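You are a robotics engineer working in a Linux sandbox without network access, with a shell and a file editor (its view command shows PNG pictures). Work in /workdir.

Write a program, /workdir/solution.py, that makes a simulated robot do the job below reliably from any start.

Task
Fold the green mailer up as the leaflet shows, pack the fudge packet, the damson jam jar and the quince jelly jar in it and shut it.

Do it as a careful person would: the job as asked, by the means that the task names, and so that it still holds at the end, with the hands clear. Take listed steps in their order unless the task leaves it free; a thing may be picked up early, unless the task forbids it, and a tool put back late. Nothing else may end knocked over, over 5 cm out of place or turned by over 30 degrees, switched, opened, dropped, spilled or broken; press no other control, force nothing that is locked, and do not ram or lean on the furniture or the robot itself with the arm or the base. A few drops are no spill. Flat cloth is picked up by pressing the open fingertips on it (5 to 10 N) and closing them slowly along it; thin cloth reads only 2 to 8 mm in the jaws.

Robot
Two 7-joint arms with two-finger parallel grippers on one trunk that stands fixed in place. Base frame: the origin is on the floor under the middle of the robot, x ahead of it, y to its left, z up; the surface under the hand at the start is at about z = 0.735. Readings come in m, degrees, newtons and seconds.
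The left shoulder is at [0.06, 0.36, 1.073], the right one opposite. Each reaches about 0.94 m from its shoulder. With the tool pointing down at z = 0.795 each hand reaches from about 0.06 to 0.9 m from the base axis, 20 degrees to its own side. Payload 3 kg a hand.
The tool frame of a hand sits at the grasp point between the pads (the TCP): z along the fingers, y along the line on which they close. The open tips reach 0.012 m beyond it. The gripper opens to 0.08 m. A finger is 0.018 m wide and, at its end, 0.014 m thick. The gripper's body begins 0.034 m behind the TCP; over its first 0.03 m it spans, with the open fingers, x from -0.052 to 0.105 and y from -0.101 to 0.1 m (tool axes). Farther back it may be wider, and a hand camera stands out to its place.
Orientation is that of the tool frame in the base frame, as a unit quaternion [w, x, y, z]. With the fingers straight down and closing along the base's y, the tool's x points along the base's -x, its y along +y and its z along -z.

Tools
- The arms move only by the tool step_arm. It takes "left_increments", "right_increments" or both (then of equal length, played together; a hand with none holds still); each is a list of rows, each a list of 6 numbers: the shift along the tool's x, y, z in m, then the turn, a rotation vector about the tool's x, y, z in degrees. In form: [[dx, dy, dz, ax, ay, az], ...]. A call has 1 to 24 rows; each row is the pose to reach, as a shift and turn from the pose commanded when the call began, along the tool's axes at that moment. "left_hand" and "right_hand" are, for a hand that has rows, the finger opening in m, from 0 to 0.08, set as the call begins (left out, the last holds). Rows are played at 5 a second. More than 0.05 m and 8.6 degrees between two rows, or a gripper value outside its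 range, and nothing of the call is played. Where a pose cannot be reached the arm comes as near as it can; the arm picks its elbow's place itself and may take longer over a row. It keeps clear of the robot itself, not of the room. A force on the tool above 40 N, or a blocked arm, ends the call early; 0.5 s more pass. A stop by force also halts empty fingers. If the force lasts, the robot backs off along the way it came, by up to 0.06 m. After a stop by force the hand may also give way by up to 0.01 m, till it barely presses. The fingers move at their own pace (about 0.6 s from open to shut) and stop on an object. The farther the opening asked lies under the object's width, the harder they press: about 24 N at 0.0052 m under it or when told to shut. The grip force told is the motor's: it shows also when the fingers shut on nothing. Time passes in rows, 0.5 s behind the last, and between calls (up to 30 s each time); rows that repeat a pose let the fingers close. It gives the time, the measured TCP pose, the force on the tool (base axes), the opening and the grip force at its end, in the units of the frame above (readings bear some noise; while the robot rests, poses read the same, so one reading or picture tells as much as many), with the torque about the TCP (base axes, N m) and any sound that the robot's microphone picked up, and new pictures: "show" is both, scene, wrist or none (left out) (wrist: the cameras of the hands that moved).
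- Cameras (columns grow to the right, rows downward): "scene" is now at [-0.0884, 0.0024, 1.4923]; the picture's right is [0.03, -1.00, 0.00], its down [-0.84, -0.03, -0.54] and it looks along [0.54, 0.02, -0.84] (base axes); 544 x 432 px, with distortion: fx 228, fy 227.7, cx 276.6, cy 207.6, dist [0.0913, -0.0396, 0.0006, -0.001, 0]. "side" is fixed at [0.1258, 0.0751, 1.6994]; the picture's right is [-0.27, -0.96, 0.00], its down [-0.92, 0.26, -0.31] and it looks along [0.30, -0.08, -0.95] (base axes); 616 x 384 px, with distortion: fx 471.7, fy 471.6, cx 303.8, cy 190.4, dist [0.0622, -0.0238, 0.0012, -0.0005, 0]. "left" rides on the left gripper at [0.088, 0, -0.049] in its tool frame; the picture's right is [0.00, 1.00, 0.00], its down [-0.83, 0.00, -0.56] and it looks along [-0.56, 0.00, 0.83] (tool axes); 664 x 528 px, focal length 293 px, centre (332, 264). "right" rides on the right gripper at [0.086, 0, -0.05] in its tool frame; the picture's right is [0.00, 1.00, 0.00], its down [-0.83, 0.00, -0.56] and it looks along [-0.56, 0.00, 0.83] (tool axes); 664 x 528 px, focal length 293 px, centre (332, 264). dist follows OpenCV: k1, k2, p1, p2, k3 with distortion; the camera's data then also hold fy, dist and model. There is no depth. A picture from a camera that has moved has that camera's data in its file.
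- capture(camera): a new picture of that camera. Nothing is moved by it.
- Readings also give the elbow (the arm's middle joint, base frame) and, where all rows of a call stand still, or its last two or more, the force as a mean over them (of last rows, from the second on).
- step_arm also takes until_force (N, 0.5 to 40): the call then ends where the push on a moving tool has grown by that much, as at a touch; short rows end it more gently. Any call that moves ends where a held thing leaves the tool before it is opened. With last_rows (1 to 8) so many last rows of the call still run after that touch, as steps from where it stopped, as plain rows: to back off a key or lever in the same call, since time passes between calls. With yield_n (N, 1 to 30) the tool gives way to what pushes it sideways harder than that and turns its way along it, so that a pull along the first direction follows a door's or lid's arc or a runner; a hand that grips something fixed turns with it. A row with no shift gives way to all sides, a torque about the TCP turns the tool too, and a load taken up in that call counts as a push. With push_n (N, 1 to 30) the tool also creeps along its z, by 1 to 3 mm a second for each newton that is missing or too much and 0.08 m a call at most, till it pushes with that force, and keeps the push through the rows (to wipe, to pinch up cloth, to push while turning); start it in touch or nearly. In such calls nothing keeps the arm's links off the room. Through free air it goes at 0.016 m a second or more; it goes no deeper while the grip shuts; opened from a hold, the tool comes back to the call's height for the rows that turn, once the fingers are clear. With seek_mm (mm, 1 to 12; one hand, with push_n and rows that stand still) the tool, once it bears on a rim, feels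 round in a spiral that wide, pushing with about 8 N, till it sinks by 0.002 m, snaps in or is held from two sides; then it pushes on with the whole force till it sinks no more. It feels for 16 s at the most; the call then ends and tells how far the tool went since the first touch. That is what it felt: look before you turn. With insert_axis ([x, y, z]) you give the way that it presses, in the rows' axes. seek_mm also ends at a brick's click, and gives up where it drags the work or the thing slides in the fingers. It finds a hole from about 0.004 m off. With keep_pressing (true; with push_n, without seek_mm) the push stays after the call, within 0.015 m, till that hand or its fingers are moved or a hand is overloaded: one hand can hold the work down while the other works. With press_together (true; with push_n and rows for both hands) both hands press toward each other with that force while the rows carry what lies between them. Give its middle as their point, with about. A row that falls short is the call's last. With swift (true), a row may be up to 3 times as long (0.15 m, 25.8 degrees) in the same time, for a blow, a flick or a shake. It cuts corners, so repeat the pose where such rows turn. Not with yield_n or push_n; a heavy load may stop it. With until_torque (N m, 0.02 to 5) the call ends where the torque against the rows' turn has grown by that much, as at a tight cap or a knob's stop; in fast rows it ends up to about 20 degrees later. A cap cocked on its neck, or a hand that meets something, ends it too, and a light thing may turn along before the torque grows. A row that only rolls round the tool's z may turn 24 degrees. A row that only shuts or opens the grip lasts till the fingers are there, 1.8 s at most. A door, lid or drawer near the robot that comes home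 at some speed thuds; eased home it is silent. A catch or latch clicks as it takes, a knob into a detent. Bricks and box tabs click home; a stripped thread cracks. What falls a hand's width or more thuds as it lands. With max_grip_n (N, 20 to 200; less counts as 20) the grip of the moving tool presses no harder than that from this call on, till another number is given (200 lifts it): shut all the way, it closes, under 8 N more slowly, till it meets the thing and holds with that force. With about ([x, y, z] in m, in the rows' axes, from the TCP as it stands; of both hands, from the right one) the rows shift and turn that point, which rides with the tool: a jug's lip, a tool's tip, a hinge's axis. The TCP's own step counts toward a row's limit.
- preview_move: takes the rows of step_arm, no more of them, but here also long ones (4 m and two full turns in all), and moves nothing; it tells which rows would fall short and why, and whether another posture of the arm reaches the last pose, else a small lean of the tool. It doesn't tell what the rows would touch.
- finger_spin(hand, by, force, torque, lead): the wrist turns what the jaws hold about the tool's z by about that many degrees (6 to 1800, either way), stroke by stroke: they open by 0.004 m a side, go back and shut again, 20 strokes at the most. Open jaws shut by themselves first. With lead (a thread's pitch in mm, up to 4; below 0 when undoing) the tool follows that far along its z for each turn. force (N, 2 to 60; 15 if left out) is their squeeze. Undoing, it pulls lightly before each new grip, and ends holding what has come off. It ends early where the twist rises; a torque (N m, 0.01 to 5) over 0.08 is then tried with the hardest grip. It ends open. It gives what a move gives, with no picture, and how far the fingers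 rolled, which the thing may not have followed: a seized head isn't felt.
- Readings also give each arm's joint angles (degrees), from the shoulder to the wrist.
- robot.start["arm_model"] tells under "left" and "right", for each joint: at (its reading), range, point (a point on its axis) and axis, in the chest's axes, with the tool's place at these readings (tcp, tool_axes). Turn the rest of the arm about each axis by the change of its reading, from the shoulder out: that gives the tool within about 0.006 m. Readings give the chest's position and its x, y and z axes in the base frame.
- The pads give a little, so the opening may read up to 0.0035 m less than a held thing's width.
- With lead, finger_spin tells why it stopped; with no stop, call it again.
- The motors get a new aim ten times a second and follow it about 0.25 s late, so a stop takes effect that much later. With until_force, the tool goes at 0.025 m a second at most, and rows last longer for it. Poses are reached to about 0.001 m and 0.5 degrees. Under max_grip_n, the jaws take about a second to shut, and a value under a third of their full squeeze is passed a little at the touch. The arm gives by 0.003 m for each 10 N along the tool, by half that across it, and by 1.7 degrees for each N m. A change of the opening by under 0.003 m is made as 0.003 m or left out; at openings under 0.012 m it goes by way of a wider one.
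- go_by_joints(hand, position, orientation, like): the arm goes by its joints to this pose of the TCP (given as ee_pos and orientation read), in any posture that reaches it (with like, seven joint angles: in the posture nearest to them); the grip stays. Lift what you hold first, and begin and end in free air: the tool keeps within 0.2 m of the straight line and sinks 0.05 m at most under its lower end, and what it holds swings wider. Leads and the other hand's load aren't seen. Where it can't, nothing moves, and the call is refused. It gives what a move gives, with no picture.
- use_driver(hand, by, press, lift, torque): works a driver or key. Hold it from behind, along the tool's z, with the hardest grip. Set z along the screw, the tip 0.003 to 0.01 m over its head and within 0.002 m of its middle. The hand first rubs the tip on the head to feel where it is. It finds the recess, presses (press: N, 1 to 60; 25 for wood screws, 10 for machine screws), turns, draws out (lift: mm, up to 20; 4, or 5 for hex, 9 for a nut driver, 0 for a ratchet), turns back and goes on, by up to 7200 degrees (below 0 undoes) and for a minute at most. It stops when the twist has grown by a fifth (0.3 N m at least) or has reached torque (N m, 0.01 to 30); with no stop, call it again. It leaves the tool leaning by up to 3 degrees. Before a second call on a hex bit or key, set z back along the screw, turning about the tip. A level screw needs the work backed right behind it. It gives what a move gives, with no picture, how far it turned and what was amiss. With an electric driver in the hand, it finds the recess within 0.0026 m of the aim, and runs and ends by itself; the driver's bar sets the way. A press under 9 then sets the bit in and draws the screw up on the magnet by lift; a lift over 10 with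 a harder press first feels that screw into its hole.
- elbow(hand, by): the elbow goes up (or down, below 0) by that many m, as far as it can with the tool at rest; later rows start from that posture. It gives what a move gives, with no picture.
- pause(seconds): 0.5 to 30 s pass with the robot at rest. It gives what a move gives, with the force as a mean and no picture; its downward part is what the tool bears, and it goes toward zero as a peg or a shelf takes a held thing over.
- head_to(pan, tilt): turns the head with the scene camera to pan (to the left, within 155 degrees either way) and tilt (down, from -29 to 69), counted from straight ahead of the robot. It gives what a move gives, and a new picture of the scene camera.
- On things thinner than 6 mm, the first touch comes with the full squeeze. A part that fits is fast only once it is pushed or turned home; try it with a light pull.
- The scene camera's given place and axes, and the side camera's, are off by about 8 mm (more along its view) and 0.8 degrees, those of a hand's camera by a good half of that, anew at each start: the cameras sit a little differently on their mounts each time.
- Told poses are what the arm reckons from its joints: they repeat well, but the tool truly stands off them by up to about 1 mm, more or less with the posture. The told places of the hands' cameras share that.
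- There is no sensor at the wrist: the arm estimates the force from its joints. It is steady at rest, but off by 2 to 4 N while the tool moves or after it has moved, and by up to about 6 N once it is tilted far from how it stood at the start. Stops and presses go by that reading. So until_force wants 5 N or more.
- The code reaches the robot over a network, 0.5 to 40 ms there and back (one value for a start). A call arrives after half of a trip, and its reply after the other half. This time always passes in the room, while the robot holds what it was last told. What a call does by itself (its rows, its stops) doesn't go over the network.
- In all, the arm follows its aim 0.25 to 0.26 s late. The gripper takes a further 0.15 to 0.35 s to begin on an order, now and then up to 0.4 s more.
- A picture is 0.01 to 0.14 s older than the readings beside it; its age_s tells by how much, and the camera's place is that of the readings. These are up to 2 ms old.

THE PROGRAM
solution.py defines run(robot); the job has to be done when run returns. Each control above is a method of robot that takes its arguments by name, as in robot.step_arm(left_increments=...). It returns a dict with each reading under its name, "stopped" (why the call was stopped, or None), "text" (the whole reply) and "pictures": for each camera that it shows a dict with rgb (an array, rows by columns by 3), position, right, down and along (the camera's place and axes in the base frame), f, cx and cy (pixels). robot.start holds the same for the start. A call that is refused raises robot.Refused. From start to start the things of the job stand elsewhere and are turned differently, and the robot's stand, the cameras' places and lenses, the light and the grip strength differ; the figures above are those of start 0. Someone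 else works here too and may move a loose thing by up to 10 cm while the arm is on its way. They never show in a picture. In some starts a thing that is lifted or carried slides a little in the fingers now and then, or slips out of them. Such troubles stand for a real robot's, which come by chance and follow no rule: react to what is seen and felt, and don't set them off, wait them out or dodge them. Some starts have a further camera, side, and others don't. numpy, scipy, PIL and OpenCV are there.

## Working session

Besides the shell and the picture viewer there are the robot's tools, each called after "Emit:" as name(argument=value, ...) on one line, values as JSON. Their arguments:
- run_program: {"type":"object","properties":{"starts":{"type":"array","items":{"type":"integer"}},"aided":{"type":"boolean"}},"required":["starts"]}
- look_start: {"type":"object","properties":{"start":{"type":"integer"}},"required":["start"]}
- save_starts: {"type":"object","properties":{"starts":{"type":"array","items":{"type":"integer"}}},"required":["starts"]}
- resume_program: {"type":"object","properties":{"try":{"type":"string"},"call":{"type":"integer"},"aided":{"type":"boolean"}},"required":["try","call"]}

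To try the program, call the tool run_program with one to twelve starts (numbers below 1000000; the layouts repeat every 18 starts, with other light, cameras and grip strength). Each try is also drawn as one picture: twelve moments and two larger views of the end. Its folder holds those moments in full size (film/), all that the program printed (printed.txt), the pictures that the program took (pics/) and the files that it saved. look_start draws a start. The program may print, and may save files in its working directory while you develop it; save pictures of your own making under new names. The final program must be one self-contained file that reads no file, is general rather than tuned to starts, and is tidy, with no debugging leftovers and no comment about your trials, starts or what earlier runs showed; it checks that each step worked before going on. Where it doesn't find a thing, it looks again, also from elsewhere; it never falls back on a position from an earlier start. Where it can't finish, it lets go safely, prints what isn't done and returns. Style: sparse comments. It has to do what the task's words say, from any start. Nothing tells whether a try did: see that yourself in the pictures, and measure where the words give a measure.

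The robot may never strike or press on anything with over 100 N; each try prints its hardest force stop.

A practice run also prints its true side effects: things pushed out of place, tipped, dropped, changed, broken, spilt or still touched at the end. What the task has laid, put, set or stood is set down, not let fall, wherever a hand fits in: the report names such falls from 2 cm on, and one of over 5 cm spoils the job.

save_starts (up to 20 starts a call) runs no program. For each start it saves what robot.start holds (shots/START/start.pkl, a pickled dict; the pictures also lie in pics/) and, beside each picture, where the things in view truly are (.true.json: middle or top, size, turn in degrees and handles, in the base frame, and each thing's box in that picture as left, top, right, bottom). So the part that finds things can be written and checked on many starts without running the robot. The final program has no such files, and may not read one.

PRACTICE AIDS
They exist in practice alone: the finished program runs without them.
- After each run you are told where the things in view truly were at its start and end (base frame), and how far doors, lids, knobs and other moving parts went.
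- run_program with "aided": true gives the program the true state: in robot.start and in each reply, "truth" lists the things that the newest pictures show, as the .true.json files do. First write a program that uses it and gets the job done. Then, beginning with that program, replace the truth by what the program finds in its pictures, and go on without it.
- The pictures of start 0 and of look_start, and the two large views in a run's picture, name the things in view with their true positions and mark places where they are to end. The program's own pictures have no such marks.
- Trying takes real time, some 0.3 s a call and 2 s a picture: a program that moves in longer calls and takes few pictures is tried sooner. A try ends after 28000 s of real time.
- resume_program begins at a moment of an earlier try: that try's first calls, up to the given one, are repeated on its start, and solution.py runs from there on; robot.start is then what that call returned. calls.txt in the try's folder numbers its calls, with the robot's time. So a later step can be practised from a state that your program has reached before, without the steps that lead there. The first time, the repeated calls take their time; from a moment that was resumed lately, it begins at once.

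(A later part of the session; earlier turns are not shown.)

Emit:
run_program(starts=[82,83,84,85,86,87,88,89,90,91,92,93])

```text
start 82: the program ran to its end; ended at 996 s after 537 calls; force stops 1, the hardest at 40 N; side effects: none; picture: runs/172_start82/film.png
truly, at the start (base frame, m): green mailer middle [0.458, 0.021, 0.736], turned 77.0 degrees; fudge packet middle [0.352, -0.234, 0.744], turned -80.0 degrees; green mailer inside top [0.454, 0.022, 0.738], turned 77.0 degrees; damson jam jar middle [0.339, 0.285, 0.755], turned -125.0 degrees; quince jelly jar middle [0.351, 0.407, 0.755], turned -57.0 degrees; green mailer left front ear middle [0.51, -0.103, 0.736], turned to -0.0 degrees (shut 90.0, open 0.0); green mailer left outer wall middle [0.43, -0.098, 0.736], turned to -0.0 degrees (shut 90.0, open 0.0); green mailer front wall middle [0.536, 0.003, 0.736], turned to 0.0 degrees (shut 90.0, open 0.0); green mailer left wall top middle [0.422, -0.132, 0.736], turned to -0.0 degrees (shut 90.0, open 0.0); green mailer left inner wall middle [0.414, -0.165, 0.736], turned to -0.0 degrees (shut 90.0, open 0.0); green mailer left back ear middle [0.356, -0.066, 0.736], turned to 0.0 degrees (shut 90.0, open 0.0); green mailer back wall middle [0.38, 0.04, 0.736], turned to -0.0 degrees (shut 90.0, open 0.0); green mailer right front ear middle [0.561, 0.109, 0.736], turned to -0.0 degrees (shut 90.0, open 0.0); green mailer left lid wing middle [0.28, -0.041, 0.736], turned to 0.0 degrees (shut 90.0, open 0.0); green mailer right outer wall middle [0.487, 0.14, 0.736], turned to -0.0 degrees (shut 90.0, open 0.0); green mailer lid middle [0.303, 0.059, 0.736], turned to -0.0 degrees (shut 90.0, open 0.0)
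truly, at the end (base frame, m): green mailer middle [0.466, 0.011, 0.736], turned 87.0 degrees; fudge packet middle [0.464, -0.031, 0.747], turned -177.0 degrees; green mailer inside top [0.462, 0.011, 0.738], turned 87.0 degrees; damson jam jar middle [0.448, 0.011, 0.758], turned -128.0 degrees; quince jelly jar middle [0.48, 0.043, 0.758], turned -96.0 degrees; green mailer right wall top middle [0.471, 0.099, 0.8], turned to 90.3 degrees (shut 90.0, open 0.0); green mailer left wall top middle [0.46, -0.077, 0.8], turned to 89.4 degrees (shut 90.0, open 0.0); green mailer right outer wall middle [0.471, 0.102, 0.768], turned to 89.6 degrees (shut 90.0, open 0.0); green mailer left outer wall middle [0.46, -0.08, 0.768], turned to 89.6 degrees (shut 90.0, open 0.0); green mailer right back ear middle [0.444, 0.1, 0.766], turned to 89.4 degrees (shut 90.0, open 0.0); green mailer right inner wall middle [0.471, 0.095, 0.769], turned to 89.1 degrees (shut 90.0, open 0.0); green mailer left front ear middle [0.488, -0.078, 0.767], turned to 89.4 degrees (shut 90.0, open 0.0); green mailer right lid wing middle [0.468, 0.088, 0.774], turned to 95.1 degrees (shut 90.0, open 0.0); green mailer right front ear middle [0.499, 0.097, 0.767], turned to 89.5 degrees (shut 90.0, open 0.0); green mailer left lid wing middle [0.459, -0.068, 0.774], turned to 91.1 degrees (shut 90.0, open 0.0); green mailer left inner wall middle [0.46, -0.073, 0.769], turned to 89.9 degrees (shut 90.0, open 0.0)
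truly, parts that move: green mailer left front ear turns from 90 (shut) to 0 (open) degrees: -0 at the start, -0 to 156.3 on the way, 89.4 at the end; green mailer left outer wall turns from 90 (shut) to 0 (open) degrees: -0 at the start, -0 to 112.3 on the way, 89.6 at the end; green mailer front wall turns from 90 (shut) to 0 (open) degrees: 0 at the start, -14.2 to 105.3 on the way, 89.2 at the end; green mailer left wall top turns from 90 (shut) to 0 (open) degrees: -0 at the start, -0.2 to 89.7 on the way, 89.4 at the end; green mailer left inner wall turns from 90 (shut) to 0 (open) degrees: -0 at the start, -0 to 115.8 on the way, 89.9 at the end; green mailer left back ear turns from 90 (shut) to 0 (open) degrees: 0 at the start, 0 to 134.7 on the way, 89.4 at the end; green mailer back wall turns from 90 (shut) to 0 (open) degrees: -0 at the start, -0 to 115.8 on the way, 91.2 at the end; green mailer right front ear turns from 90 (shut) to 0 (open) degrees: -0 at the start, -0 to 156.2 on the way, 89.5 at the end
The mailer is folded, packed and shut.

start 83: the program ran to its end; ended at 929 s after 502 calls; force stops 0; side effects: none; picture: runs/172_start83/film.png
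truly, at the start (base frame, m): green mailer middle [0.423, 0.112, 0.736], turned -99.0 degrees; fudge packet middle [0.505, -0.324, 0.744], turned -52.0 degrees; green mailer inside top [0.427, 0.111, 0.738], turned -99.0 degrees; damson jam jar middle [0.315, 0.378, 0.755], turned 64.0 degrees; quince jelly jar middle [0.512, 0.354, 0.755], turned 160.0 degrees; green mailer right lid wing middle [0.564, -0.014, 0.736], turned to 0.0 degrees (shut 90.0, open 0.0); green mailer left inner wall middle [0.453, 0.301, 0.736], turned to -0.0 degrees (shut 90.0, open 0.0); green mailer left wall top middle [0.448, 0.267, 0.736], turned to -0.0 degrees (shut 90.0, open 0.0); green mailer left outer wall middle [0.442, 0.233, 0.736], turned to -0.0 degrees (shut 90.0, open 0.0); green mailer left front ear middle [0.362, 0.232, 0.736], turned to -0.0 degrees (shut 90.0, open 0.0); green mailer right back ear middle [0.484, -0.008, 0.736], turned to 0.0 degrees (shut 90.0, open 0.0); green mailer left back ear middle [0.518, 0.207, 0.736], turned to 0.0 degrees (shut 90.0, open 0.0); green mailer tuck flap middle [0.655, 0.075, 0.736], turned to -0.0 degrees (shut 90.0, open 0.0); green mailer lid middle [0.58, 0.087, 0.736], turned to -0.0 degrees (shut 90.0, open 0.0); leaflet middle [0.792, 0.13, 0.868], turned -92.0 degrees; green mailer right inner wall middle [0.393, -0.077, 0.736], turned to -0.0 degrees (shut 90.0, open 0.0)
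truly, at the end (base frame, m): green mailer middle [0.465, 0.008, 0.736], turned 88.0 degrees; fudge packet middle [0.461, -0.034, 0.747], turned 0.0 degrees; green mailer inside top [0.461, 0.008, 0.738], turned 88.0 degrees; damson jam jar middle [0.481, 0.039, 0.758], turned 26.0 degrees; quince jelly jar middle [0.447, 0.009, 0.758], turned 158.0 degrees; green mailer left wall top middle [0.461, -0.08, 0.8], turned to 89.3 degrees (shut 90.0, open 0.0); green mailer right wall top middle [0.468, 0.096, 0.799], turned to 91.9 degrees (shut 90.0, open 0.0); green mailer left outer wall middle [0.461, -0.083, 0.768], turned to 89.6 degrees (shut 90.0, open 0.0); green mailer right outer wall middle [0.468, 0.099, 0.768], turned to 89.6 degrees (shut 90.0, open 0.0); green mailer left front ear middle [0.489, -0.081, 0.767], turned to 89.4 degrees (shut 90.0, open 0.0); green mailer left lid wing middle [0.46, -0.071, 0.774], turned to 91.1 degrees (shut 90.0, open 0.0); green mailer left inner wall middle [0.462, -0.076, 0.769], turned to 90.1 degrees (shut 90.0, open 0.0); green mailer left back ear middle [0.434, -0.079, 0.766], turned to 89.4 degrees (shut 90.0, open 0.0); green mailer right inner wall middle [0.468, 0.092, 0.769], turned to 87.4 degrees (shut 90.0, open 0.0); green mailer right back ear middle [0.441, 0.097, 0.766], turned to 89.4 degrees (shut 90.0, open 0.0); green mailer right lid wing middle [0.466, 0.085, 0.774], turned to 95.6 degrees (shut 90.0, open 0.0)
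truly, parts that move: green mailer right lid wing turns from 90 (shut) to 0 (open) degrees: 0 at the start, 0 to 172 on the way, 95.6 at the end; green mailer left inner wall turns from 90 (shut) to 0 (open) degrees: -0 at the start, -0 to 118.8 on the way, 90.1 at the end; green mailer left wall top turns from 90 (shut) to 0 (open) degrees: -0 at the start, -0.1 to 89.8 on the way, 89.3 at the end; green mailer left outer wall turns from 90 (shut) to 0 (open) degrees: -0 at the start, -0 to 111.9 on the way, 89.6 at the end; green mailer left front ear turns from 90 (shut) to 0 (open) degrees: -0 at the start, -0 to 154.3 on the way, 89.4 at the end; green mailer right back ear turns from 90 (shut) to 0 (open) degrees: 0 at the start, 0 to 132.7 on the way, 89.4 at the end; green mailer left back ear turns from 90 (shut) to 0 (open) degrees: 0 at the start, 0 to 133 on the way, 89.4 at the end; green mailer tuck flap turns from 90 (shut) to 0 (open) degrees: -0 at the start, -0 to 114.8 on the way, 88.1 at the end
The mailer is folded, packed and shut.

start 84: the program ran to its end; ended at 957 s after 517 calls; force stops 0; side effects: none; picture: runs/172_start84/film.png
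truly, at the start (base frame, m): green mailer middle [0.546, 0.034, 0.736], turned 119.0 degrees; fudge packet middle [0.486, -0.326, 0.744], turned 70.0 degrees; green mailer inside top [0.543, 0.032, 0.738], turned 119.0 degrees; damson jam jar middle [0.48, 0.433, 0.755], turned -137.0 degrees; quince jelly jar middle [0.571, 0.271, 0.755], turned 5.0 degrees; green mailer left wall top middle [0.623, -0.103, 0.736], turned to -0.0 degrees (shut 90.0, open 0.0); green mailer left inner wall middle [0.64, -0.132, 0.736], turned to -0.0 degrees (shut 90.0, open 0.0); green mailer left outer wall middle [0.606, -0.072, 0.736], turned to -0.0 degrees (shut 90.0, open 0.0); green mailer left back ear middle [0.531, -0.099, 0.736], turned to 0.0 degrees (shut 90.0, open 0.0); green mailer left front ear middle [0.668, -0.022, 0.736], turned to -0.0 degrees (shut 90.0, open 0.0); green mailer left lid wing middle [0.458, -0.133, 0.736], turned to 0.0 degrees (shut 90.0, open 0.0); green mailer back wall middle [0.476, -0.005, 0.736], turned to -0.0 degrees (shut 90.0, open 0.0); green mailer lid middle [0.407, -0.044, 0.736], turned to -0.0 degrees (shut 90.0, open 0.0); green mailer front wall middle [0.616, 0.074, 0.736], turned to 0.0 degrees (shut 90.0, open 0.0); green mailer tuck flap middle [0.342, -0.081, 0.736], turned to -0.0 degrees (shut 90.0, open 0.0); green mailer right inner wall middle [0.452, 0.201, 0.736], turned to -0.0 degrees (shut 90.0, open 0.0)
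truly, at the end (base frame, m): green mailer middle [0.46, 0.013, 0.736], turned 85.0 degrees; green mailer inside top [0.456, 0.013, 0.738], turned 85.0 degrees; quince jelly jar middle [0.441, 0.013, 0.758], turned 1.0 degrees; green mailer right wall top middle [0.468, 0.1, 0.799], turned to 93.0 degrees (shut 90.0, open 0.0); green mailer left wall top middle [0.452, -0.075, 0.8], turned to 89.1 degrees (shut 90.0, open 0.0); green mailer right outer wall middle [0.468, 0.103, 0.768], turned to 89.6 degrees (shut 90.0, open 0.0); green mailer right back ear middle [0.441, 0.102, 0.766], turned to 89.4 degrees (shut 90.0, open 0.0); green mailer left outer wall middle [0.452, -0.078, 0.768], turned to 89.6 degrees (shut 90.0, open 0.0); green mailer right inner wall middle [0.467, 0.096, 0.768], turned to 86.3 degrees (shut 90.0, open 0.0); green mailer right lid wing middle [0.465, 0.09, 0.774], turned to 95.8 degrees (shut 90.0, open 0.0); green mailer left front ear middle [0.48, -0.077, 0.767], turned to 89.4 degrees (shut 90.0, open 0.0); green mailer right front ear middle [0.495, 0.097, 0.767], turned to 89.4 degrees (shut 90.0, open 0.0); green mailer left inner wall middle [0.453, -0.071, 0.769], turned to 90.2 degrees (shut 90.0, open 0.0); green mailer left lid wing middle [0.451, -0.066, 0.774], turned to 91.8 degrees (shut 90.0, open 0.0); green mailer left back ear middle [0.425, -0.072, 0.766], turned to 89.4 degrees (shut 90.0, open 0.0); green mailer lid middle [0.46, 0.013, 0.797], turned to 91.5 degrees (shut 90.0, open 0.0)
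truly, parts that move: green mailer left wall top turns from 90 (shut) to 0 (open) degrees: -0 at the start, -0.2 to 89.4 on the way, 89.1 at the end; green mailer left inner wall turns from 90 (shut) to 0 (open) degrees: -0 at the start, -0 to 117.9 on the way, 90.2 at the end; green mailer left outer wall turns from 90 (shut) to 0 (open) degrees: -0 at the start, -0.2 to 113.1 on the way, 89.6 at the end; green mailer left back ear turns from 90 (shut) to 0 (open) degrees: 0 at the start, 0 to 135.4 on the way, 89.4 at the end; green mailer left front ear turns from 90 (shut) to 0 (open) degrees: -0 at the start, -0 to 156.6 on the way, 89.4 at the end; green mailer left lid wing turns from 90 (shut) to 0 (open) degrees: 0 at the start, -0.3 to 156.1 on the way, 91.8 at the end; green mailer back wall turns from 90 (shut) to 0 (open) degrees: -0 at the start, -0 to 115.3 on the way, 91.2 at the end; green mailer lid turns from 90 (shut) to 0 (open) degrees: -0 at the start, -1.8 to 91.5 on the way, 91.5 at the end
The mailer is folded, packed and shut.

start 85: the program ran to its end; ended at 943 s after 507 calls; force stops 0; side effects: none; picture: runs/172_start85/film.png
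truly, at the start (base frame, m): green mailer middle [0.506, -0.042, 0.736], turned 88.0 degrees; fudge packet middle [0.384, -0.267, 0.744], turned -131.0 degrees; green mailer inside top [0.502, -0.042, 0.738], turned 88.0 degrees; damson jam jar middle [0.414, 0.221, 0.755], turned -154.0 degrees; quince jelly jar middle [0.655, 0.285, 0.755], turned -75.0 degrees; green mailer left front ear middle [0.581, -0.154, 0.736], turned to -0.0 degrees (shut 90.0, open 0.0); green mailer left outer wall middle [0.501, -0.165, 0.736], turned to -0.0 degrees (shut 90.0, open 0.0); green mailer left wall top middle [0.5, -0.2, 0.736], turned to -0.0 degrees (shut 90.0, open 0.0); green mailer left inner wall middle [0.499, -0.234, 0.736], turned to -0.0 degrees (shut 90.0, open 0.0); leaflet middle [0.789, -0.087, 0.868], turned -88.0 degrees; green mailer front wall middle [0.586, -0.045, 0.736], turned to 0.0 degrees (shut 90.0, open 0.0); green mailer left back ear middle [0.423, -0.148, 0.736], turned to 0.0 degrees (shut 90.0, open 0.0); green mailer right inner wall middle [0.513, 0.149, 0.736], turned to -0.0 degrees (shut 90.0, open 0.0); green mailer back wall middle [0.425, -0.04, 0.736], turned to -0.0 degrees (shut 90.0, open 0.0); green mailer right wall top middle [0.512, 0.115, 0.736], turned to -0.0 degrees (shut 90.0, open 0.0); green mailer left lid wing middle [0.343, -0.139, 0.736], turned to 0.0 degrees (shut 90.0, open 0.0)
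truly, at the end (base frame, m): green mailer middle [0.455, 0.012, 0.736], turned 87.0 degrees; fudge packet middle [0.456, -0.031, 0.747], turned 179.0 degrees; green mailer inside top [0.451, 0.012, 0.738], turned 87.0 degrees; damson jam jar middle [0.439, 0.012, 0.758], turned -161.0 degrees; quince jelly jar middle [0.471, 0.044, 0.758], turned -117.0 degrees; green mailer right wall top middle [0.459, 0.1, 0.8], turned to 90.1 degrees (shut 90.0, open 0.0); green mailer left wall top middle [0.451, -0.075, 0.8], turned to 89.1 degrees (shut 90.0, open 0.0); green mailer right outer wall middle [0.459, 0.103, 0.768], turned to 89.6 degrees (shut 90.0, open 0.0); green mailer right lid wing middle [0.457, 0.091, 0.774], turned to 92.8 degrees (shut 90.0, open 0.0); green mailer right inner wall middle [0.459, 0.096, 0.769], turned to 89.2 degrees (shut 90.0, open 0.0); green mailer left outer wall middle [0.451, -0.079, 0.768], turned to 89.6 degrees (shut 90.0, open 0.0); green mailer right front ear middle [0.487, 0.098, 0.767], turned to 89.7 degrees (shut 90.0, open 0.0); green mailer right back ear middle [0.432, 0.101, 0.766], turned to 89.4 degrees (shut 90.0, open 0.0); green mailer left front ear middle [0.479, -0.077, 0.767], turned to 89.4 degrees (shut 90.0, open 0.0); green mailer left lid wing middle [0.45, -0.067, 0.774], turned to 91.3 degrees (shut 90.0, open 0.0); green mailer left inner wall middle [0.451, -0.072, 0.769], turned to 90.3 degrees (shut 90.0, open 0.0)
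truly, parts that move: green mailer left front ear turns from 90 (shut) to 0 (open) degrees: -0 at the start, -0 to 155.1 on the way, 89.4 at the end; green mailer left outer wall turns from 90 (shut) to 0 (open) degrees: -0 at the start, -0.1 to 112.4 on the way, 89.6 at the end; green mailer left wall top turns from 90 (shut) to 0 (open) degrees: -0 at the start, -0.2 to 90 on the way, 89.1 at the end; green mailer left inner wall turns from 90 (shut) to 0 (open) degrees: -0 at the start, -0 to 117.5 on the way, 90.3 at the end; green mailer front wall turns from 90 (shut) to 0 (open) degrees: 0 at the start, -13.1 to 105.2 on the way, 89.2 at the end; green mailer left back ear turns from 90 (shut) to 0 (open) degrees: 0 at the start, 0 to 133.5 on the way, 89.4 at the end; green mailer right inner wall turns from 90 (shut) to 0 (open) degrees: -0 at the start, -0 to 110.9 on the way, 89.2 at the end; green mailer back wall turns from 90 (shut) to 0 (open) degrees: -0 at the start, -0 to 114.3 on the way, 91.2 at the end
The mailer is folded, packed and shut.

start 86: the program ran to its end; ended at 949 s after 517 calls; force stops 2, the hardest at 45 N; side effects: none; picture: runs/172_start86/film.png
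truly, at the start (base frame, m): green mailer middle [0.446, 0.063, 0.736], turned 109.0 degrees; fudge packet middle [0.436, -0.173, 0.744], turned 37.0 degrees; green mailer inside top [0.443, 0.061, 0.738], turned 109.0 degrees; damson jam jar middle [0.301, 0.231, 0.755], turned 134.0 degrees; quince jelly jar middle [0.355, 0.364, 0.755], turned 63.0 degrees; green mailer left wall top middle [0.498, -0.086, 0.736], turned to -0.0 degrees (shut 90.0, open 0.0); green mailer left outer wall middle [0.487, -0.053, 0.736], turned to -0.0 degrees (shut 90.0, open 0.0); green mailer left inner wall middle [0.509, -0.118, 0.736], turned to -0.0 degrees (shut 90.0, open 0.0); green mailer left back ear middle [0.408, -0.066, 0.736], turned to 0.0 degrees (shut 90.0, open 0.0); green mailer left front ear middle [0.557, -0.014, 0.736], turned to -0.0 degrees (shut 90.0, open 0.0); green mailer left lid wing middle [0.33, -0.086, 0.736], turned to 0.0 degrees (shut 90.0, open 0.0); green mailer back wall middle [0.37, 0.036, 0.736], turned to -0.0 degrees (shut 90.0, open 0.0); green mailer front wall middle [0.522, 0.089, 0.736], turned to 0.0 degrees (shut 90.0, open 0.0); green mailer lid middle [0.296, 0.01, 0.736], turned to -0.0 degrees (shut 90.0, open 0.0); green mailer right inner wall middle [0.384, 0.243, 0.736], turned to -0.0 degrees (shut 90.0, open 0.0); green mailer right front ear middle [0.485, 0.191, 0.736], turned to -0.0 degrees (shut 90.0, open 0.0)
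truly, at the end (base frame, m): green mailer middle [0.467, 0.012, 0.736], turned 87.0 degrees; fudge packet middle [0.464, -0.031, 0.747], turned 3.0 degrees; green mailer inside top [0.463, 0.012, 0.738], turned 87.0 degrees; damson jam jar middle [0.459, 0.012, 0.758], turned 129.0 degrees; quince jelly jar middle [0.495, 0.043, 0.758], turned 14.0 degrees; green mailer right wall top middle [0.473, 0.099, 0.799], turned to 90.6 degrees (shut 90.0, open 0.0); green mailer left wall top middle [0.462, -0.076, 0.8], turned to 88.4 degrees (shut 90.0, open 0.0); green mailer right lid wing middle [0.476, 0.089, 0.801], turned to 93.8 degrees (shut 90.0, open 0.0); green mailer left lid wing middle [0.467, -0.067, 0.801], turned to 92.1 degrees (shut 90.0, open 0.0); green mailer right outer wall middle [0.473, 0.103, 0.768], turned to 89.6 degrees (shut 90.0, open 0.0); green mailer left outer wall middle [0.462, -0.079, 0.768], turned to 89.6 degrees (shut 90.0, open 0.0); green mailer right back ear middle [0.445, 0.101, 0.766], turned to 89.4 degrees (shut 90.0, open 0.0); green mailer right inner wall middle [0.472, 0.095, 0.769], turned to 88.8 degrees (shut 90.0, open 0.0); green mailer left front ear middle [0.491, -0.077, 0.767], turned to 89.4 degrees (shut 90.0, open 0.0); green mailer right front ear middle [0.501, 0.098, 0.767], turned to 89.4 degrees (shut 90.0, open 0.0); green mailer left inner wall middle [0.463, -0.072, 0.769], turned to 91.0 degrees (shut 90.0, open 0.0)
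truly, parts that move: green mailer left wall top turns from 90 (shut) to 0 (open) degrees: -0 at the start, -0.2 to 89.7 on the way, 88.4 at the end; green mailer left outer wall turns from 90 (shut) to 0 (open) degrees: -0 at the start, -0.1 to 112.6 on the way, 89.6 at the end; green mailer left inner wall turns from 90 (shut) to 0 (open) degrees: -0 at the start, -0 to 119.1 on the way, 91 at the end; green mailer left back ear turns from 90 (shut) to 0 (open) degrees: 0 at the start, 0 to 134.7 on the way, 89.4 at the end; green mailer left front ear turns from 90 (shut) to 0 (open) degrees: -0 at the start, -0 to 156.1 on the way, 89.4 at the end; green mailer left lid wing turns from 90 (shut) to 0 (open) degrees: 0 at the start, -0.3 to 157 on the way, 92.1 at the end; green mailer back wall turns from 90 (shut) to 0 (open) degrees: -0 at the start, -0 to 115.3 on the way, 91 at the end; green mailer front wall turns from 90 (shut) to 0 (open) degrees: 0 at the start, -13.8 to 104.8 on the way, 88.6 at the end
Stopped: the arm met something. Not done: shut the lid

start 87: the program ran to its end; ended at 937 s after 513 calls; force stops 0; side effects: none; picture: runs/172_start87/film.png
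truly, at the start (base frame, m): green mailer middle [0.531, 0.182, 0.736], turned -79.0 degrees; fudge packet middle [0.539, -0.218, 0.744], turned 15.0 degrees; green mailer inside top [0.535, 0.182, 0.738], turned -79.0 degrees; damson jam jar middle [0.704, 0.391, 0.755], turned -158.0 degrees; quince jelly jar middle [0.403, 0.358, 0.755], turned 46.0 degrees; green mailer right inner wall middle [0.566, -0.006, 0.736], turned to -0.0 degrees (shut 90.0, open 0.0); green mailer right back ear middle [0.628, 0.089, 0.736], turned to 0.0 degrees (shut 90.0, open 0.0); green mailer right wall top middle [0.559, 0.027, 0.736], turned to -0.0 degrees (shut 90.0, open 0.0); green mailer right outer wall middle [0.553, 0.061, 0.736], turned to -0.0 degrees (shut 90.0, open 0.0); green mailer right lid wing middle [0.706, 0.11, 0.736], turned to 0.0 degrees (shut 90.0, open 0.0); green mailer left front ear middle [0.433, 0.274, 0.736], turned to -0.0 degrees (shut 90.0, open 0.0); green mailer left outer wall middle [0.508, 0.302, 0.736], turned to -0.0 degrees (shut 90.0, open 0.0); green mailer left wall top middle [0.502, 0.336, 0.736], turned to -0.0 degrees (shut 90.0, open 0.0); green mailer left inner wall middle [0.496, 0.37, 0.736], turned to -0.0 degrees (shut 90.0, open 0.0); green mailer right front ear middle [0.473, 0.06, 0.736], turned to -0.0 degrees (shut 90.0, open 0.0); leaflet middle [0.898, 0.148, 0.868], turned -87.0 degrees
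truly, at the end (base frame, m): green mailer middle [0.465, 0.006, 0.736], turned 82.0 degrees; fudge packet middle [0.463, -0.037, 0.747], turned -4.0 degrees; green mailer inside top [0.461, 0.007, 0.738], turned 82.0 degrees; damson jam jar middle [0.478, 0.039, 0.758], turned 160.0 degrees; quince jelly jar middle [0.444, 0.007, 0.758], turned 39.0 degrees; green mailer left wall top middle [0.453, -0.081, 0.8], turned to 89.8 degrees (shut 90.0, open 0.0); green mailer right wall top middle [0.477, 0.093, 0.799], turned to 90.5 degrees (shut 90.0, open 0.0); green mailer left outer wall middle [0.453, -0.084, 0.768], turned to 89.6 degrees (shut 90.0, open 0.0); green mailer left front ear middle [0.481, -0.084, 0.767], turned to 89.4 degrees (shut 90.0, open 0.0); green mailer left lid wing middle [0.453, -0.072, 0.774], turned to 90.3 degrees (shut 90.0, open 0.0); green mailer right outer wall middle [0.477, 0.097, 0.768], turned to 89.6 degrees (shut 90.0, open 0.0); green mailer left inner wall middle [0.454, -0.077, 0.769], turned to 89.6 degrees (shut 90.0, open 0.0); green mailer right back ear middle [0.45, 0.097, 0.766], turned to 89.4 degrees (shut 90.0, open 0.0); green mailer right inner wall middle [0.476, 0.09, 0.769], turned to 88.9 degrees (shut 90.0, open 0.0); green mailer right lid wing middle [0.473, 0.084, 0.774], turned to 94.2 degrees (shut 90.0, open 0.0); green mailer left back ear middle [0.427, -0.077, 0.766], turned to 89.4 degrees (shut 90.0, open 0.0)
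truly, parts that move: green mailer right inner wall turns from 90 (shut) to 0 (open) degrees: -0 at the start, -0 to 111.8 on the way, 88.9 at the end; green mailer right back ear turns from 90 (shut) to 0 (open) degrees: 0 at the start, 0 to 134.3 on the way, 89.4 at the end; green mailer right wall top turns from 90 (shut) to 0 (open) degrees: -0 at the start, -0 to 98.9 on the way, 90.5 at the end; green mailer right outer wall turns from 90 (shut) to 0 (open) degrees: -0 at the start, -0 to 112.9 on the way, 89.6 at the end; green mailer right lid wing turns from 90 (shut) to 0 (open) degrees: 0 at the start, 0 to 172 on the way, 94.2 at the end; green mailer left front ear turns from 90 (shut) to 0 (open) degrees: -0 at the start, -0 to 154.8 on the way, 89.4 at the end; green mailer left outer wall turns from 90 (shut) to 0 (open) degrees: -0 at the start, -0 to 111.7 on the way, 89.6 at the end; green mailer left wall top turns from 90 (shut) to 0 (open) degrees: -0 at the start, -0 to 89.9 on the way, 89.8 at the end
The mailer is folded, packed and shut.

start 88: the program ran to its end; ended at 962 s after 521 calls; force stops 0; side effects: none; picture: runs/172_start88/film.png
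truly, at the start (base frame, m): green mailer middle [0.442, 0.046, 0.736], turned -92.0 degrees; fudge packet middle [0.611, -0.258, 0.744], turned 2.0 degrees; green mailer inside top [0.446, 0.046, 0.738], turned -92.0 degrees; damson jam jar middle [0.311, 0.271, 0.755], turned -126.0 degrees; quince jelly jar middle [0.505, 0.317, 0.755], turned 134.0 degrees; green mailer right lid wing middle [0.598, -0.061, 0.736], turned to 0.0 degrees (shut 90.0, open 0.0); green mailer left inner wall middle [0.447, 0.237, 0.736], turned to -0.0 degrees (shut 90.0, open 0.0); green mailer right back ear middle [0.518, -0.065, 0.736], turned to 0.0 degrees (shut 90.0, open 0.0); green mailer left wall top middle [0.446, 0.203, 0.736], turned to -0.0 degrees (shut 90.0, open 0.0); green mailer right inner wall middle [0.436, -0.145, 0.736], turned to -0.0 degrees (shut 90.0, open 0.0); green mailer right wall top middle [0.437, -0.111, 0.736], turned to -0.0 degrees (shut 90.0, open 0.0); green mailer left outer wall middle [0.445, 0.168, 0.736], turned to -0.0 degrees (shut 90.0, open 0.0); green mailer right outer wall middle [0.438, -0.077, 0.736], turned to -0.0 degrees (shut 90.0, open 0.0); green mailer lid middle [0.601, 0.041, 0.736], turned to -0.0 degrees (shut 90.0, open 0.0); green mailer tuck flap middle [0.676, 0.039, 0.736], turned to -0.0 degrees (shut 90.0, open 0.0); green mailer left back ear middle [0.524, 0.152, 0.736], turned to 0.0 degrees (shut 90.0, open 0.0)
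truly, at the end (base frame, m): green mailer middle [0.464, 0.008, 0.736], turned 86.0 degrees; fudge packet middle [0.461, -0.035, 0.747], turned 0.0 degrees; green mailer inside top [0.46, 0.009, 0.738], turned 86.0 degrees; damson jam jar middle [0.447, 0.009, 0.758], turned -132.0 degrees; quince jelly jar middle [0.478, 0.039, 0.758], turned 96.0 degrees; green mailer left wall top middle [0.459, -0.079, 0.8], turned to 90.0 degrees (shut 90.0, open 0.0); green mailer right wall top middle [0.47, 0.096, 0.799], turned to 92.7 degrees (shut 90.0, open 0.0); green mailer left outer wall middle [0.458, -0.083, 0.768], turned to 89.6 degrees (shut 90.0, open 0.0); green mailer left front ear middle [0.487, -0.081, 0.767], turned to 89.4 degrees (shut 90.0, open 0.0); green mailer right outer wall middle [0.47, 0.099, 0.768], turned to 89.6 degrees (shut 90.0, open 0.0); green mailer left lid wing middle [0.457, -0.071, 0.774], turned to 90.9 degrees (shut 90.0, open 0.0); green mailer left inner wall middle [0.459, -0.075, 0.769], turned to 89.4 degrees (shut 90.0, open 0.0); green mailer right back ear middle [0.443, 0.097, 0.766], turned to 89.4 degrees (shut 90.0, open 0.0); green mailer right inner wall middle [0.47, 0.092, 0.769], turned to 86.6 degrees (shut 90.0, open 0.0); green mailer left back ear middle [0.432, -0.077, 0.766], turned to 89.4 degrees (shut 90.0, open 0.0); green mailer right lid wing middle [0.467, 0.086, 0.774], turned to 95.2 degrees (shut 90.0, open 0.0)
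truly, parts that move: green mailer right lid wing turns from 90 (shut) to 0 (open) degrees: 0 at the start, 0 to 172 on the way, 95.2 at the end; green mailer left inner wall turns from 90 (shut) to 0 (open) degrees: -0 at the start, -0 to 118.9 on the way, 89.4 at the end; green mailer right back ear turns from 90 (shut) to 0 (open) degrees: 0 at the start, 0 to 134.4 on the way, 89.4 at the end; green mailer left wall top turns from 90 (shut) to 0 (open) degrees: -0 at the start, -0.2 to 90.3 on the way, 90 at the end; green mailer right inner wall turns from 90 (shut) to 0 (open) degrees: -0 at the start, -0 to 112.1 on the way, 86.6 at the end; green mailer right wall top turns from 90 (shut) to 0 (open) degrees: -0 at the start, -0.3 to 99.2 on the way, 92.7 at the end; green mailer left outer wall turns from 90 (shut) to 0 (open) degrees: -0 at the start, -0.1 to 111.9 on the way, 89.6 at the end; green mailer right outer wall turns from 90 (shut) to 0 (open) degrees: -0 at the start, -0 to 113.2 on the way, 89.6 at the end
The mailer is folded, packed and shut.

start 89: the program ran to its end; ended at 970 s after 533 calls; force stops 0; side effects: none; picture: runs/172_start89/film.png
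truly, at the start (base frame, m): green mailer middle [0.43, -0.011, 0.736], turned 144.0 degrees; fudge packet middle [0.54, -0.23, 0.744], turned 41.0 degrees; green mailer inside top [0.428, -0.014, 0.738], turned 144.0 degrees; damson jam jar middle [0.357, 0.265, 0.755], turned -58.0 degrees; quince jelly jar middle [0.308, 0.168, 0.755], turned -4.0 degrees; leaflet middle [0.813, 0.021, 0.868], turned -91.0 degrees; green mailer left inner wall middle [0.585, -0.124, 0.736], turned to -0.0 degrees (shut 90.0, open 0.0); green mailer left wall top middle [0.557, -0.104, 0.736], turned to -0.0 degrees (shut 90.0, open 0.0); green mailer front wall middle [0.478, 0.054, 0.736], turned to 0.0 degrees (shut 90.0, open 0.0); green mailer left outer wall middle [0.529, -0.083, 0.736], turned to -0.0 degrees (shut 90.0, open 0.0); green mailer left back ear middle [0.471, -0.139, 0.736], turned to 0.0 degrees (shut 90.0, open 0.0); green mailer left front ear middle [0.565, -0.011, 0.736], turned to -0.0 degrees (shut 90.0, open 0.0); green mailer right front ear middle [0.389, 0.117, 0.736], turned to -0.0 degrees (shut 90.0, open 0.0); green mailer left lid wing middle [0.419, -0.2, 0.736], turned to 0.0 degrees (shut 90.0, open 0.0); jute twine ball middle [0.875, 0.51, 0.765], turned -90.0 degrees; green mailer back wall middle [0.383, -0.076, 0.736], turned to -0.0 degrees (shut 90.0, open 0.0)
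truly, at the end (base frame, m): green mailer middle [0.467, 0.013, 0.736], turned 90.0 degrees; fudge packet middle [0.469, -0.03, 0.747], turned 3.0 degrees; green mailer inside top [0.463, 0.013, 0.738], turned 90.0 degrees; damson jam jar middle [0.49, 0.046, 0.758], turned -95.0 degrees; quince jelly jar middle [0.451, 0.012, 0.758], turned -4.0 degrees; green mailer right wall top middle [0.467, 0.101, 0.8], turned to 90.4 degrees (shut 90.0, open 0.0); green mailer left wall top middle [0.467, -0.075, 0.8], turned to 89.8 degrees (shut 90.0, open 0.0); green mailer right outer wall middle [0.467, 0.104, 0.768], turned to 89.6 degrees (shut 90.0, open 0.0); green mailer right lid wing middle [0.465, 0.091, 0.774], turned to 92.5 degrees (shut 90.0, open 0.0); green mailer left outer wall middle [0.467, -0.078, 0.768], turned to 89.6 degrees (shut 90.0, open 0.0); green mailer right inner wall middle [0.467, 0.097, 0.769], turned to 89.0 degrees (shut 90.0, open 0.0); green mailer right front ear middle [0.495, 0.101, 0.767], turned to 89.5 degrees (shut 90.0, open 0.0); green mailer right back ear middle [0.44, 0.1, 0.766], turned to 89.4 degrees (shut 90.0, open 0.0); green mailer left lid wing middle [0.465, -0.067, 0.774], turned to 89.0 degrees (shut 90.0, open 0.0); green mailer left inner wall middle [0.467, -0.071, 0.769], turned to 89.5 degrees (shut 90.0, open 0.0); green mailer left front ear middle [0.495, -0.075, 0.767], turned to 89.4 degrees (shut 90.0, open 0.0)
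truly, parts that move: green mailer left inner wall turns from 90 (shut) to 0 (open) degrees: -0 at the start, -0 to 116.6 on the way, 89.5 at the end; green mailer left wall top turns from 90 (shut) to 0 (open) degrees: -0 at the start, -0.1 to 90 on the way, 89.8 at the end; green mailer front wall turns from 90 (shut) to 0 (open) degrees: 0 at the start, -12.7 to 104.6 on the way, 89.2 at the end; green mailer left outer wall turns from 90 (shut) to 0 (open) degrees: -0 at the start, -0.1 to 112.7 on the way, 89.6 at the end; green mailer left back ear turns from 90 (shut) to 0 (open) degrees: 0 at the start, 0 to 133.9 on the way, 89.4 at the end; green mailer left front ear turns from 90 (shut) to 0 (open) degrees: -0 at the start, -0 to 156.1 on the way, 89.4 at the end; green mailer right front ear turns from 90 (shut) to 0 (open) degrees: -0 at the start, -0 to 156.7 on the way, 89.5 at the end; green mailer left lid wing turns from 90 (shut) to 0 (open) degrees: 0 at the start, 0 to 152.1 on the way, 89 at the end
The mailer is folded, packed and shut.

start 90: the program ran to its end; ended at 905 s after 487 calls; force stops 0; side effects: none; picture: runs/172_start90/film.png
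truly, at the start (base frame, m): green mailer middle [0.356, -0.044, 0.736], turned -61.0 degrees; fudge packet middle [0.535, -0.258, 0.744], turned -79.0 degrees; green mailer inside top [0.359, -0.042, 0.738], turned -61.0 degrees; damson jam jar middle [0.29, 0.311, 0.755], turned 96.0 degrees; quince jelly jar middle [0.527, 0.223, 0.755], turned 25.0 degrees; leaflet middle [0.75, -0.106, 0.868], turned -99.0 degrees; green mailer right inner wall middle [0.449, -0.211, 0.736], turned to -0.0 degrees (shut 90.0, open 0.0); green mailer right wall top middle [0.433, -0.181, 0.736], turned to -0.0 degrees (shut 90.0, open 0.0); green mailer right lid wing middle [0.545, -0.055, 0.736], turned to 0.0 degrees (shut 90.0, open 0.0); green mailer right back ear middle [0.478, -0.1, 0.736], turned to 0.0 degrees (shut 90.0, open 0.0); green mailer right outer wall middle [0.416, -0.151, 0.736], turned to -0.0 degrees (shut 90.0, open 0.0); green mailer left lid wing middle [0.445, 0.123, 0.736], turned to 0.0 degrees (shut 90.0, open 0.0); green mailer tuck flap middle [0.561, 0.071, 0.736], turned to -0.0 degrees (shut 90.0, open 0.0); green mailer lid middle [0.495, 0.034, 0.736], turned to -0.0 degrees (shut 90.0, open 0.0); green mailer right front ear middle [0.34, -0.177, 0.736], turned to -0.0 degrees (shut 90.0, open 0.0); green mailer left back ear middle [0.372, 0.09, 0.736], turned to 0.0 degrees (shut 90.0, open 0.0)
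truly, at the end (base frame, m): green mailer middle [0.458, 0.018, 0.736], turned 90.0 degrees; fudge packet middle [0.457, -0.024, 0.747], turned 2.0 degrees; green mailer inside top [0.454, 0.018, 0.738], turned 90.0 degrees; damson jam jar middle [0.477, 0.05, 0.758], turned 59.0 degrees; quince jelly jar middle [0.442, 0.018, 0.758], turned 24.0 degrees; green mailer right wall top middle [0.458, 0.106, 0.799], turned to 92.8 degrees (shut 90.0, open 0.0); green mailer left wall top middle [0.458, -0.07, 0.799], turned to 91.0 degrees (shut 90.0, open 0.0); green mailer right outer wall middle [0.458, 0.109, 0.768], turned to 89.6 degrees (shut 90.0, open 0.0); green mailer right front ear middle [0.486, 0.106, 0.767], turned to 89.4 degrees (shut 90.0, open 0.0); green mailer right lid wing middle [0.456, 0.097, 0.774], turned to 92.4 degrees (shut 90.0, open 0.0); green mailer right inner wall middle [0.458, 0.102, 0.769], turned to 86.5 degrees (shut 90.0, open 0.0); green mailer right back ear middle [0.431, 0.106, 0.766], turned to 89.4 degrees (shut 90.0, open 0.0); green mailer left outer wall middle [0.458, -0.073, 0.768], turned to 89.6 degrees (shut 90.0, open 0.0); green mailer left front ear middle [0.486, -0.07, 0.767], turned to 89.4 degrees (shut 90.0, open 0.0); green mailer left lid wing middle [0.456, -0.061, 0.774], turned to 91.6 degrees (shut 90.0, open 0.0); green mailer left inner wall middle [0.458, -0.066, 0.769], turned to 88.3 degrees (shut 90.0, open 0.0)
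truly, parts that move: green mailer right inner wall turns from 90 (shut) to 0 (open) degrees: -0 at the start, -0 to 111.2 on the way, 86.5 at the end; green mailer right wall top turns from 90 (shut) to 0 (open) degrees: -0 at the start, -0.1 to 99.4 on the way, 92.8 at the end; green mailer right lid wing turns from 90 (shut) to 0 (open) degrees: 0 at the start, 0 to 172 on the way, 92.4 at the end; green mailer right back ear turns from 90 (shut) to 0 (open) degrees: 0 at the start, 0 to 130.3 on the way, 89.4 at the end; green mailer right outer wall turns from 90 (shut) to 0 (open) degrees: -0 at the start, -0 to 111.1 on the way, 89.6 at the end; green mailer left lid wing turns from 90 (shut) to 0 (open) degrees: 0 at the start, 0 to 154.3 on the way, 91.6 at the end; green mailer tuck flap turns from 90 (shut) to 0 (open) degrees: -0 at the start, -0.1 to 119.1 on the way, 88.1 at the end; green mailer lid turns from 90 (shut) to 0 (open) degrees: -0 at the start, -2 to 91.5 on the way, 91.5 at the end
The mailer is folded, packed and shut.

start 91: the program ran to its end; ended at 901 s after 481 calls; force stops 0; side effects: none; picture: runs/172_start91/film.png
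truly, at the start (base frame, m): green mailer middle [0.423, 0.028, 0.736], turned -27.0 degrees; fudge packet middle [0.382, -0.292, 0.744], turned 75.0 degrees; green mailer inside top [0.425, 0.032, 0.738], turned -27.0 degrees; damson jam jar middle [0.384, 0.289, 0.755], turned 81.0 degrees; quince jelly jar middle [0.621, 0.231, 0.755], turned 76.0 degrees; green mailer tuck flap middle [0.529, 0.238, 0.737], turned to -0.0 degrees (shut 90.0, open 0.0); green mailer right inner wall middle [0.594, -0.058, 0.736], turned to -0.0 degrees (shut 90.0, open 0.0); green mailer lid middle [0.495, 0.17, 0.737], turned to 0.0 degrees (shut 90.0, open 0.0); green mailer right wall top middle [0.564, -0.043, 0.736], turned to -0.0 degrees (shut 90.0, open 0.0); green mailer left lid wing middle [0.404, 0.216, 0.737], turned to -0.0 degrees (shut 90.0, open 0.0); green mailer right outer wall middle [0.533, -0.027, 0.736], turned to -0.0 degrees (shut 90.0, open 0.0); green mailer right front ear middle [0.485, -0.091, 0.736], turned to -0.0 degrees (shut 90.0, open 0.0); green mailer right lid wing middle [0.586, 0.124, 0.737], turned to 0.0 degrees (shut 90.0, open 0.0); green mailer back wall middle [0.46, 0.1, 0.737], turned to -0.0 degrees (shut 90.0, open 0.0); leaflet middle [0.771, 0.111, 0.868], turned -94.0 degrees; green mailer right back ear middle [0.556, 0.05, 0.736], turned to -0.0 degrees (shut 90.0, open 0.0)
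truly, at the end (base frame, m): green mailer middle [0.46, 0.015, 0.736], turned 86.0 degrees; fudge packet middle [0.457, -0.029, 0.747], turned -1.0 degrees; green mailer inside top [0.456, 0.015, 0.738], turned 86.0 degrees; damson jam jar middle [0.475, 0.045, 0.758], turned 38.0 degrees; quince jelly jar middle [0.44, 0.015, 0.758], turned 72.0 degrees; green mailer right wall top middle [0.467, 0.102, 0.799], turned to 90.6 degrees (shut 90.0, open 0.0); green mailer left wall top middle [0.453, -0.073, 0.8], turned to 88.8 degrees (shut 90.0, open 0.0); green mailer right outer wall middle [0.467, 0.105, 0.768], turned to 89.6 degrees (shut 90.0, open 0.0); green mailer right inner wall middle [0.466, 0.098, 0.769], turned to 88.8 degrees (shut 90.0, open 0.0); green mailer right back ear middle [0.44, 0.104, 0.766], turned to 89.4 degrees (shut 90.0, open 0.0); green mailer right lid wing middle [0.464, 0.092, 0.774], turned to 94.1 degrees (shut 90.0, open 0.0); green mailer right front ear middle [0.494, 0.1, 0.767], turned to 89.5 degrees (shut 90.0, open 0.0); green mailer left outer wall middle [0.453, -0.076, 0.768], turned to 89.6 degrees (shut 90.0, open 0.0); green mailer left front ear middle [0.481, -0.075, 0.767], turned to 89.4 degrees (shut 90.0, open 0.0); green mailer left lid wing middle [0.452, -0.064, 0.774], turned to 90.4 degrees (shut 90.0, open 0.0); green mailer left inner wall middle [0.453, -0.069, 0.769], turned to 90.6 degrees (shut 90.0, open 0.0)
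truly, parts that move: green mailer tuck flap turns from 90 (shut) to 0 (open) degrees: -0 at the start, -1.2 to 116.6 on the way, 88.1 at the end; green mailer right inner wall turns from 90 (shut) to 0 (open) degrees: -0 at the start, -0 to 111.9 on the way, 88.8 at the end; green mailer lid turns from 90 (shut) to 0 (open) degrees: 0 at the start, -1.5 to 91.5 on the way, 91.5 at the end; green mailer right wall top turns from 90 (shut) to 0 (open) degrees: -0 at the start, -0.2 to 99.3 on the way, 90.6 at the end; green mailer left lid wing turns from 90 (shut) to 0 (open) degrees: -0 at the start, -0.3 to 153.8 on the way, 90.4 at the end; green mailer right outer wall turns from 90 (shut) to 0 (open) degrees: -0 at the start, -0 to 112.2 on the way, 89.6 at the end; green mailer right front ear turns from 90 (shut) to 0 (open) degrees: -0 at the start, -0 to 155.9 on the way, 89.5 at the end; green mailer right lid wing turns from 90 (shut) to 0 (open) degrees: 0 at the start, 0 to 172 on the way, 94.1 at the end
The mailer is folded, packed and shut.

start 92: the program ran to its end; ended at 930 s after 501 calls; force stops 0; side effects: none; picture: runs/172_start92/film.png
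truly, at the start (base frame, m): green mailer middle [0.464, -0.002, 0.736], turned -85.0 degrees; fudge packet middle [0.624, -0.192, 0.744], turned -12.0 degrees; green mailer inside top [0.468, -0.002, 0.738], turned -85.0 degrees; damson jam jar middle [0.586, 0.19, 0.755], turned -38.0 degrees; quince jelly jar middle [0.36, 0.197, 0.755], turned 64.0 degrees; green mailer right back ear middle [0.553, -0.104, 0.736], turned to 0.0 degrees (shut 90.0, open 0.0); green mailer right lid wing middle [0.632, -0.09, 0.736], turned to 0.0 degrees (shut 90.0, open 0.0); green mailer right inner wall middle [0.481, -0.193, 0.736], turned to -0.0 degrees (shut 90.0, open 0.0); green mailer right wall top middle [0.478, -0.159, 0.736], turned to -0.0 degrees (shut 90.0, open 0.0); green mailer right outer wall middle [0.475, -0.124, 0.736], turned to -0.0 degrees (shut 90.0, open 0.0); green mailer left lid wing middle [0.614, 0.114, 0.736], turned to 0.0 degrees (shut 90.0, open 0.0); green mailer left back ear middle [0.534, 0.113, 0.736], turned to 0.0 degrees (shut 90.0, open 0.0); green mailer left inner wall middle [0.448, 0.188, 0.736], turned to -0.0 degrees (shut 90.0, open 0.0); green mailer left wall top middle [0.451, 0.155, 0.736], turned to -0.0 degrees (shut 90.0, open 0.0); green mailer lid middle [0.623, 0.012, 0.736], turned to -0.0 degrees (shut 90.0, open 0.0); green mailer back wall middle [0.545, 0.005, 0.736], turned to -0.0 degrees (shut 90.0, open 0.0)
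truly, at the end (base frame, m): green mailer middle [0.463, 0.012, 0.736], turned 85.0 degrees; fudge packet middle [0.461, -0.03, 0.747], turned -3.0 degrees; green mailer inside top [0.459, 0.012, 0.738], turned 85.0 degrees; damson jam jar middle [0.447, 0.013, 0.758], turned -42.0 degrees; quince jelly jar middle [0.479, 0.043, 0.758], turned 21.0 degrees; green mailer right wall top middle [0.47, 0.099, 0.8], turned to 90.4 degrees (shut 90.0, open 0.0); green mailer left wall top middle [0.456, -0.076, 0.799], turned to 93.1 degrees (shut 90.0, open 0.0); green mailer right outer wall middle [0.471, 0.102, 0.768], turned to 89.6 degrees (shut 90.0, open 0.0); green mailer left outer wall middle [0.456, -0.079, 0.768], turned to 89.6 degrees (shut 90.0, open 0.0); green mailer right back ear middle [0.444, 0.101, 0.766], turned to 89.4 degrees (shut 90.0, open 0.0); green mailer right inner wall middle [0.47, 0.095, 0.769], turned to 88.9 degrees (shut 90.0, open 0.0); green mailer right lid wing middle [0.468, 0.09, 0.774], turned to 93.5 degrees (shut 90.0, open 0.0); green mailer left front ear middle [0.484, -0.078, 0.767], turned to 89.4 degrees (shut 90.0, open 0.0); green mailer right front ear middle [0.498, 0.097, 0.767], turned to 89.7 degrees (shut 90.0, open 0.0); green mailer left lid wing middle [0.455, -0.067, 0.774], turned to 91.2 degrees (shut 90.0, open 0.0); green mailer left inner wall middle [0.457, -0.072, 0.768], turned to 86.2 degrees (shut 90.0, open 0.0)
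truly, parts that move: green mailer right back ear turns from 90 (shut) to 0 (open) degrees: 0 at the start, 0 to 133.1 on the way, 89.4 at the end; green mailer right lid wing turns from 90 (shut) to 0 (open) degrees: 0 at the start, 0 to 172 on the way, 93.5 at the end; green mailer right inner wall turns from 90 (shut) to 0 (open) degrees: -0 at the start, -0 to 110.7 on the way, 88.9 at the end; green mailer right wall top turns from 90 (shut) to 0 (open) degrees: -0 at the start, -0.1 to 99.2 on the way, 90.4 at the end; green mailer right outer wall turns from 90 (shut) to 0 (open) degrees: -0 at the start, -0 to 111.5 on the way, 89.6 at the end; green mailer left lid wing turns from 90 (shut) to 0 (open) degrees: 0 at the start, -0.2 to 153.5 on the way, 91.2 at the end; green mailer left back ear turns from 90 (shut) to 0 (open) degrees: 0 at the start, 0 to 135.7 on the way, 89.4 at the end; green mailer left inner wall turns from 90 (shut) to 0 (open) degrees: -0 at the start, -0 to 118.9 on the way, 86.2 at the end
The mailer is folded, packed and shut.

start 93: the program ran to its end; ended at 966 s after 526 calls; force stops 0; side effects: none; picture: runs/172_start93/film.png
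truly, at the start (base frame, m): green mailer middle [0.577, 0.192, 0.736], turned -150.0 degrees; fudge packet middle [0.508, -0.2, 0.744], turned -143.0 degrees; green mailer inside top [0.579, 0.188, 0.738], turned -150.0 degrees; damson jam jar middle [0.594, 0.442, 0.755], turned 93.0 degrees; quince jelly jar middle [0.45, 0.423, 0.755], turned 147.0 degrees; green mailer right lid wing middle [0.569, 0.003, 0.736], turned to 0.0 degrees (shut 90.0, open 0.0); green mailer right back ear middle [0.523, 0.069, 0.736], turned to 0.0 degrees (shut 90.0, open 0.0); green mailer right wall top middle [0.441, 0.112, 0.736], turned to -0.0 degrees (shut 90.0, open 0.0); green mailer right outer wall middle [0.471, 0.13, 0.736], turned to -0.0 degrees (shut 90.0, open 0.0); green mailer right inner wall middle [0.412, 0.095, 0.736], turned to -0.0 degrees (shut 90.0, open 0.0); green mailer lid middle [0.657, 0.054, 0.736], turned to -0.0 degrees (shut 90.0, open 0.0); green mailer back wall middle [0.618, 0.122, 0.736], turned to -0.0 degrees (shut 90.0, open 0.0); green mailer tuck flap middle [0.695, -0.011, 0.736], turned to -0.0 degrees (shut 90.0, open 0.0); green mailer right front ear middle [0.443, 0.205, 0.736], turned to -0.0 degrees (shut 90.0, open 0.0); green mailer left front ear middle [0.631, 0.315, 0.736], turned to -0.0 degrees (shut 90.0, open 0.0); green mailer front wall middle [0.536, 0.261, 0.736], turned to 0.0 degrees (shut 90.0, open 0.0)
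truly, at the end (base frame, m): green mailer middle [0.471, 0.015, 0.736], turned 85.0 degrees; fudge packet middle [0.465, -0.027, 0.747], turned 177.0 degrees; green mailer inside top [0.467, 0.015, 0.738], turned 85.0 degrees; damson jam jar middle [0.455, 0.017, 0.758], turned 44.0 degrees; green mailer right wall top middle [0.479, 0.102, 0.799], turned to 90.5 degrees (shut 90.0, open 0.0); green mailer left wall top middle [0.463, -0.073, 0.8], turned to 89.6 degrees (shut 90.0, open 0.0); green mailer right outer wall middle [0.479, 0.105, 0.768], turned to 89.6 degrees (shut 90.0, open 0.0); green mailer right back ear middle [0.452, 0.104, 0.766], turned to 89.4 degrees (shut 90.0, open 0.0); green mailer right lid wing middle [0.476, 0.093, 0.774], turned to 93.6 degrees (shut 90.0, open 0.0); green mailer right inner wall middle [0.478, 0.098, 0.769], turned to 88.8 degrees (shut 90.0, open 0.0); green mailer left outer wall middle [0.463, -0.076, 0.768], turned to 89.6 degrees (shut 90.0, open 0.0); green mailer right front ear middle [0.507, 0.1, 0.767], turned to 89.5 degrees (shut 90.0, open 0.0); green mailer left front ear middle [0.491, -0.075, 0.767], turned to 89.4 degrees (shut 90.0, open 0.0); green mailer left inner wall middle [0.464, -0.069, 0.769], turned to 89.7 degrees (shut 90.0, open 0.0); green mailer left lid wing middle [0.462, -0.063, 0.774], turned to 93.4 degrees (shut 90.0, open 0.0); green mailer left back ear middle [0.436, -0.07, 0.766], turned to 89.4 degrees (shut 90.0, open 0.0)
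truly, parts that move: green mailer right lid wing turns from 90 (shut) to 0 (open) degrees: 0 at the start, 0 to 172 on the way, 93.6 at the end; green mailer right back ear turns from 90 (shut) to 0 (open) degrees: 0 at the start, 0 to 132.7 on the way, 89.4 at the end; green mailer right wall top turns from 90 (shut) to 0 (open) degrees: -0 at the start, -0.1 to 99.2 on the way, 90.5 at the end; green mailer right outer wall turns from 90 (shut) to 0 (open) degrees: -0 at the start, -0 to 111.7 on the way, 89.6 at the end; green mailer right inner wall turns from 90 (shut) to 0 (open) degrees: -0 at the start, -0 to 110.6 on the way, 88.8 at the end; green mailer lid turns from 90 (shut) to 0 (open) degrees: -0 at the start, -1.9 to 91.5 on the way, 91.5 at the end; green mailer back wall turns from 90 (shut) to 0 (open) degrees: -0 at the start, -0 to 115.4 on the way, 91.2 at the end; green mailer tuck flap turns from 90 (shut) to 0 (open) degrees: -0 at the start, -0.5 to 115.4 on the way, 88.1 at the end
The mailer is folded, packed and shut.
```

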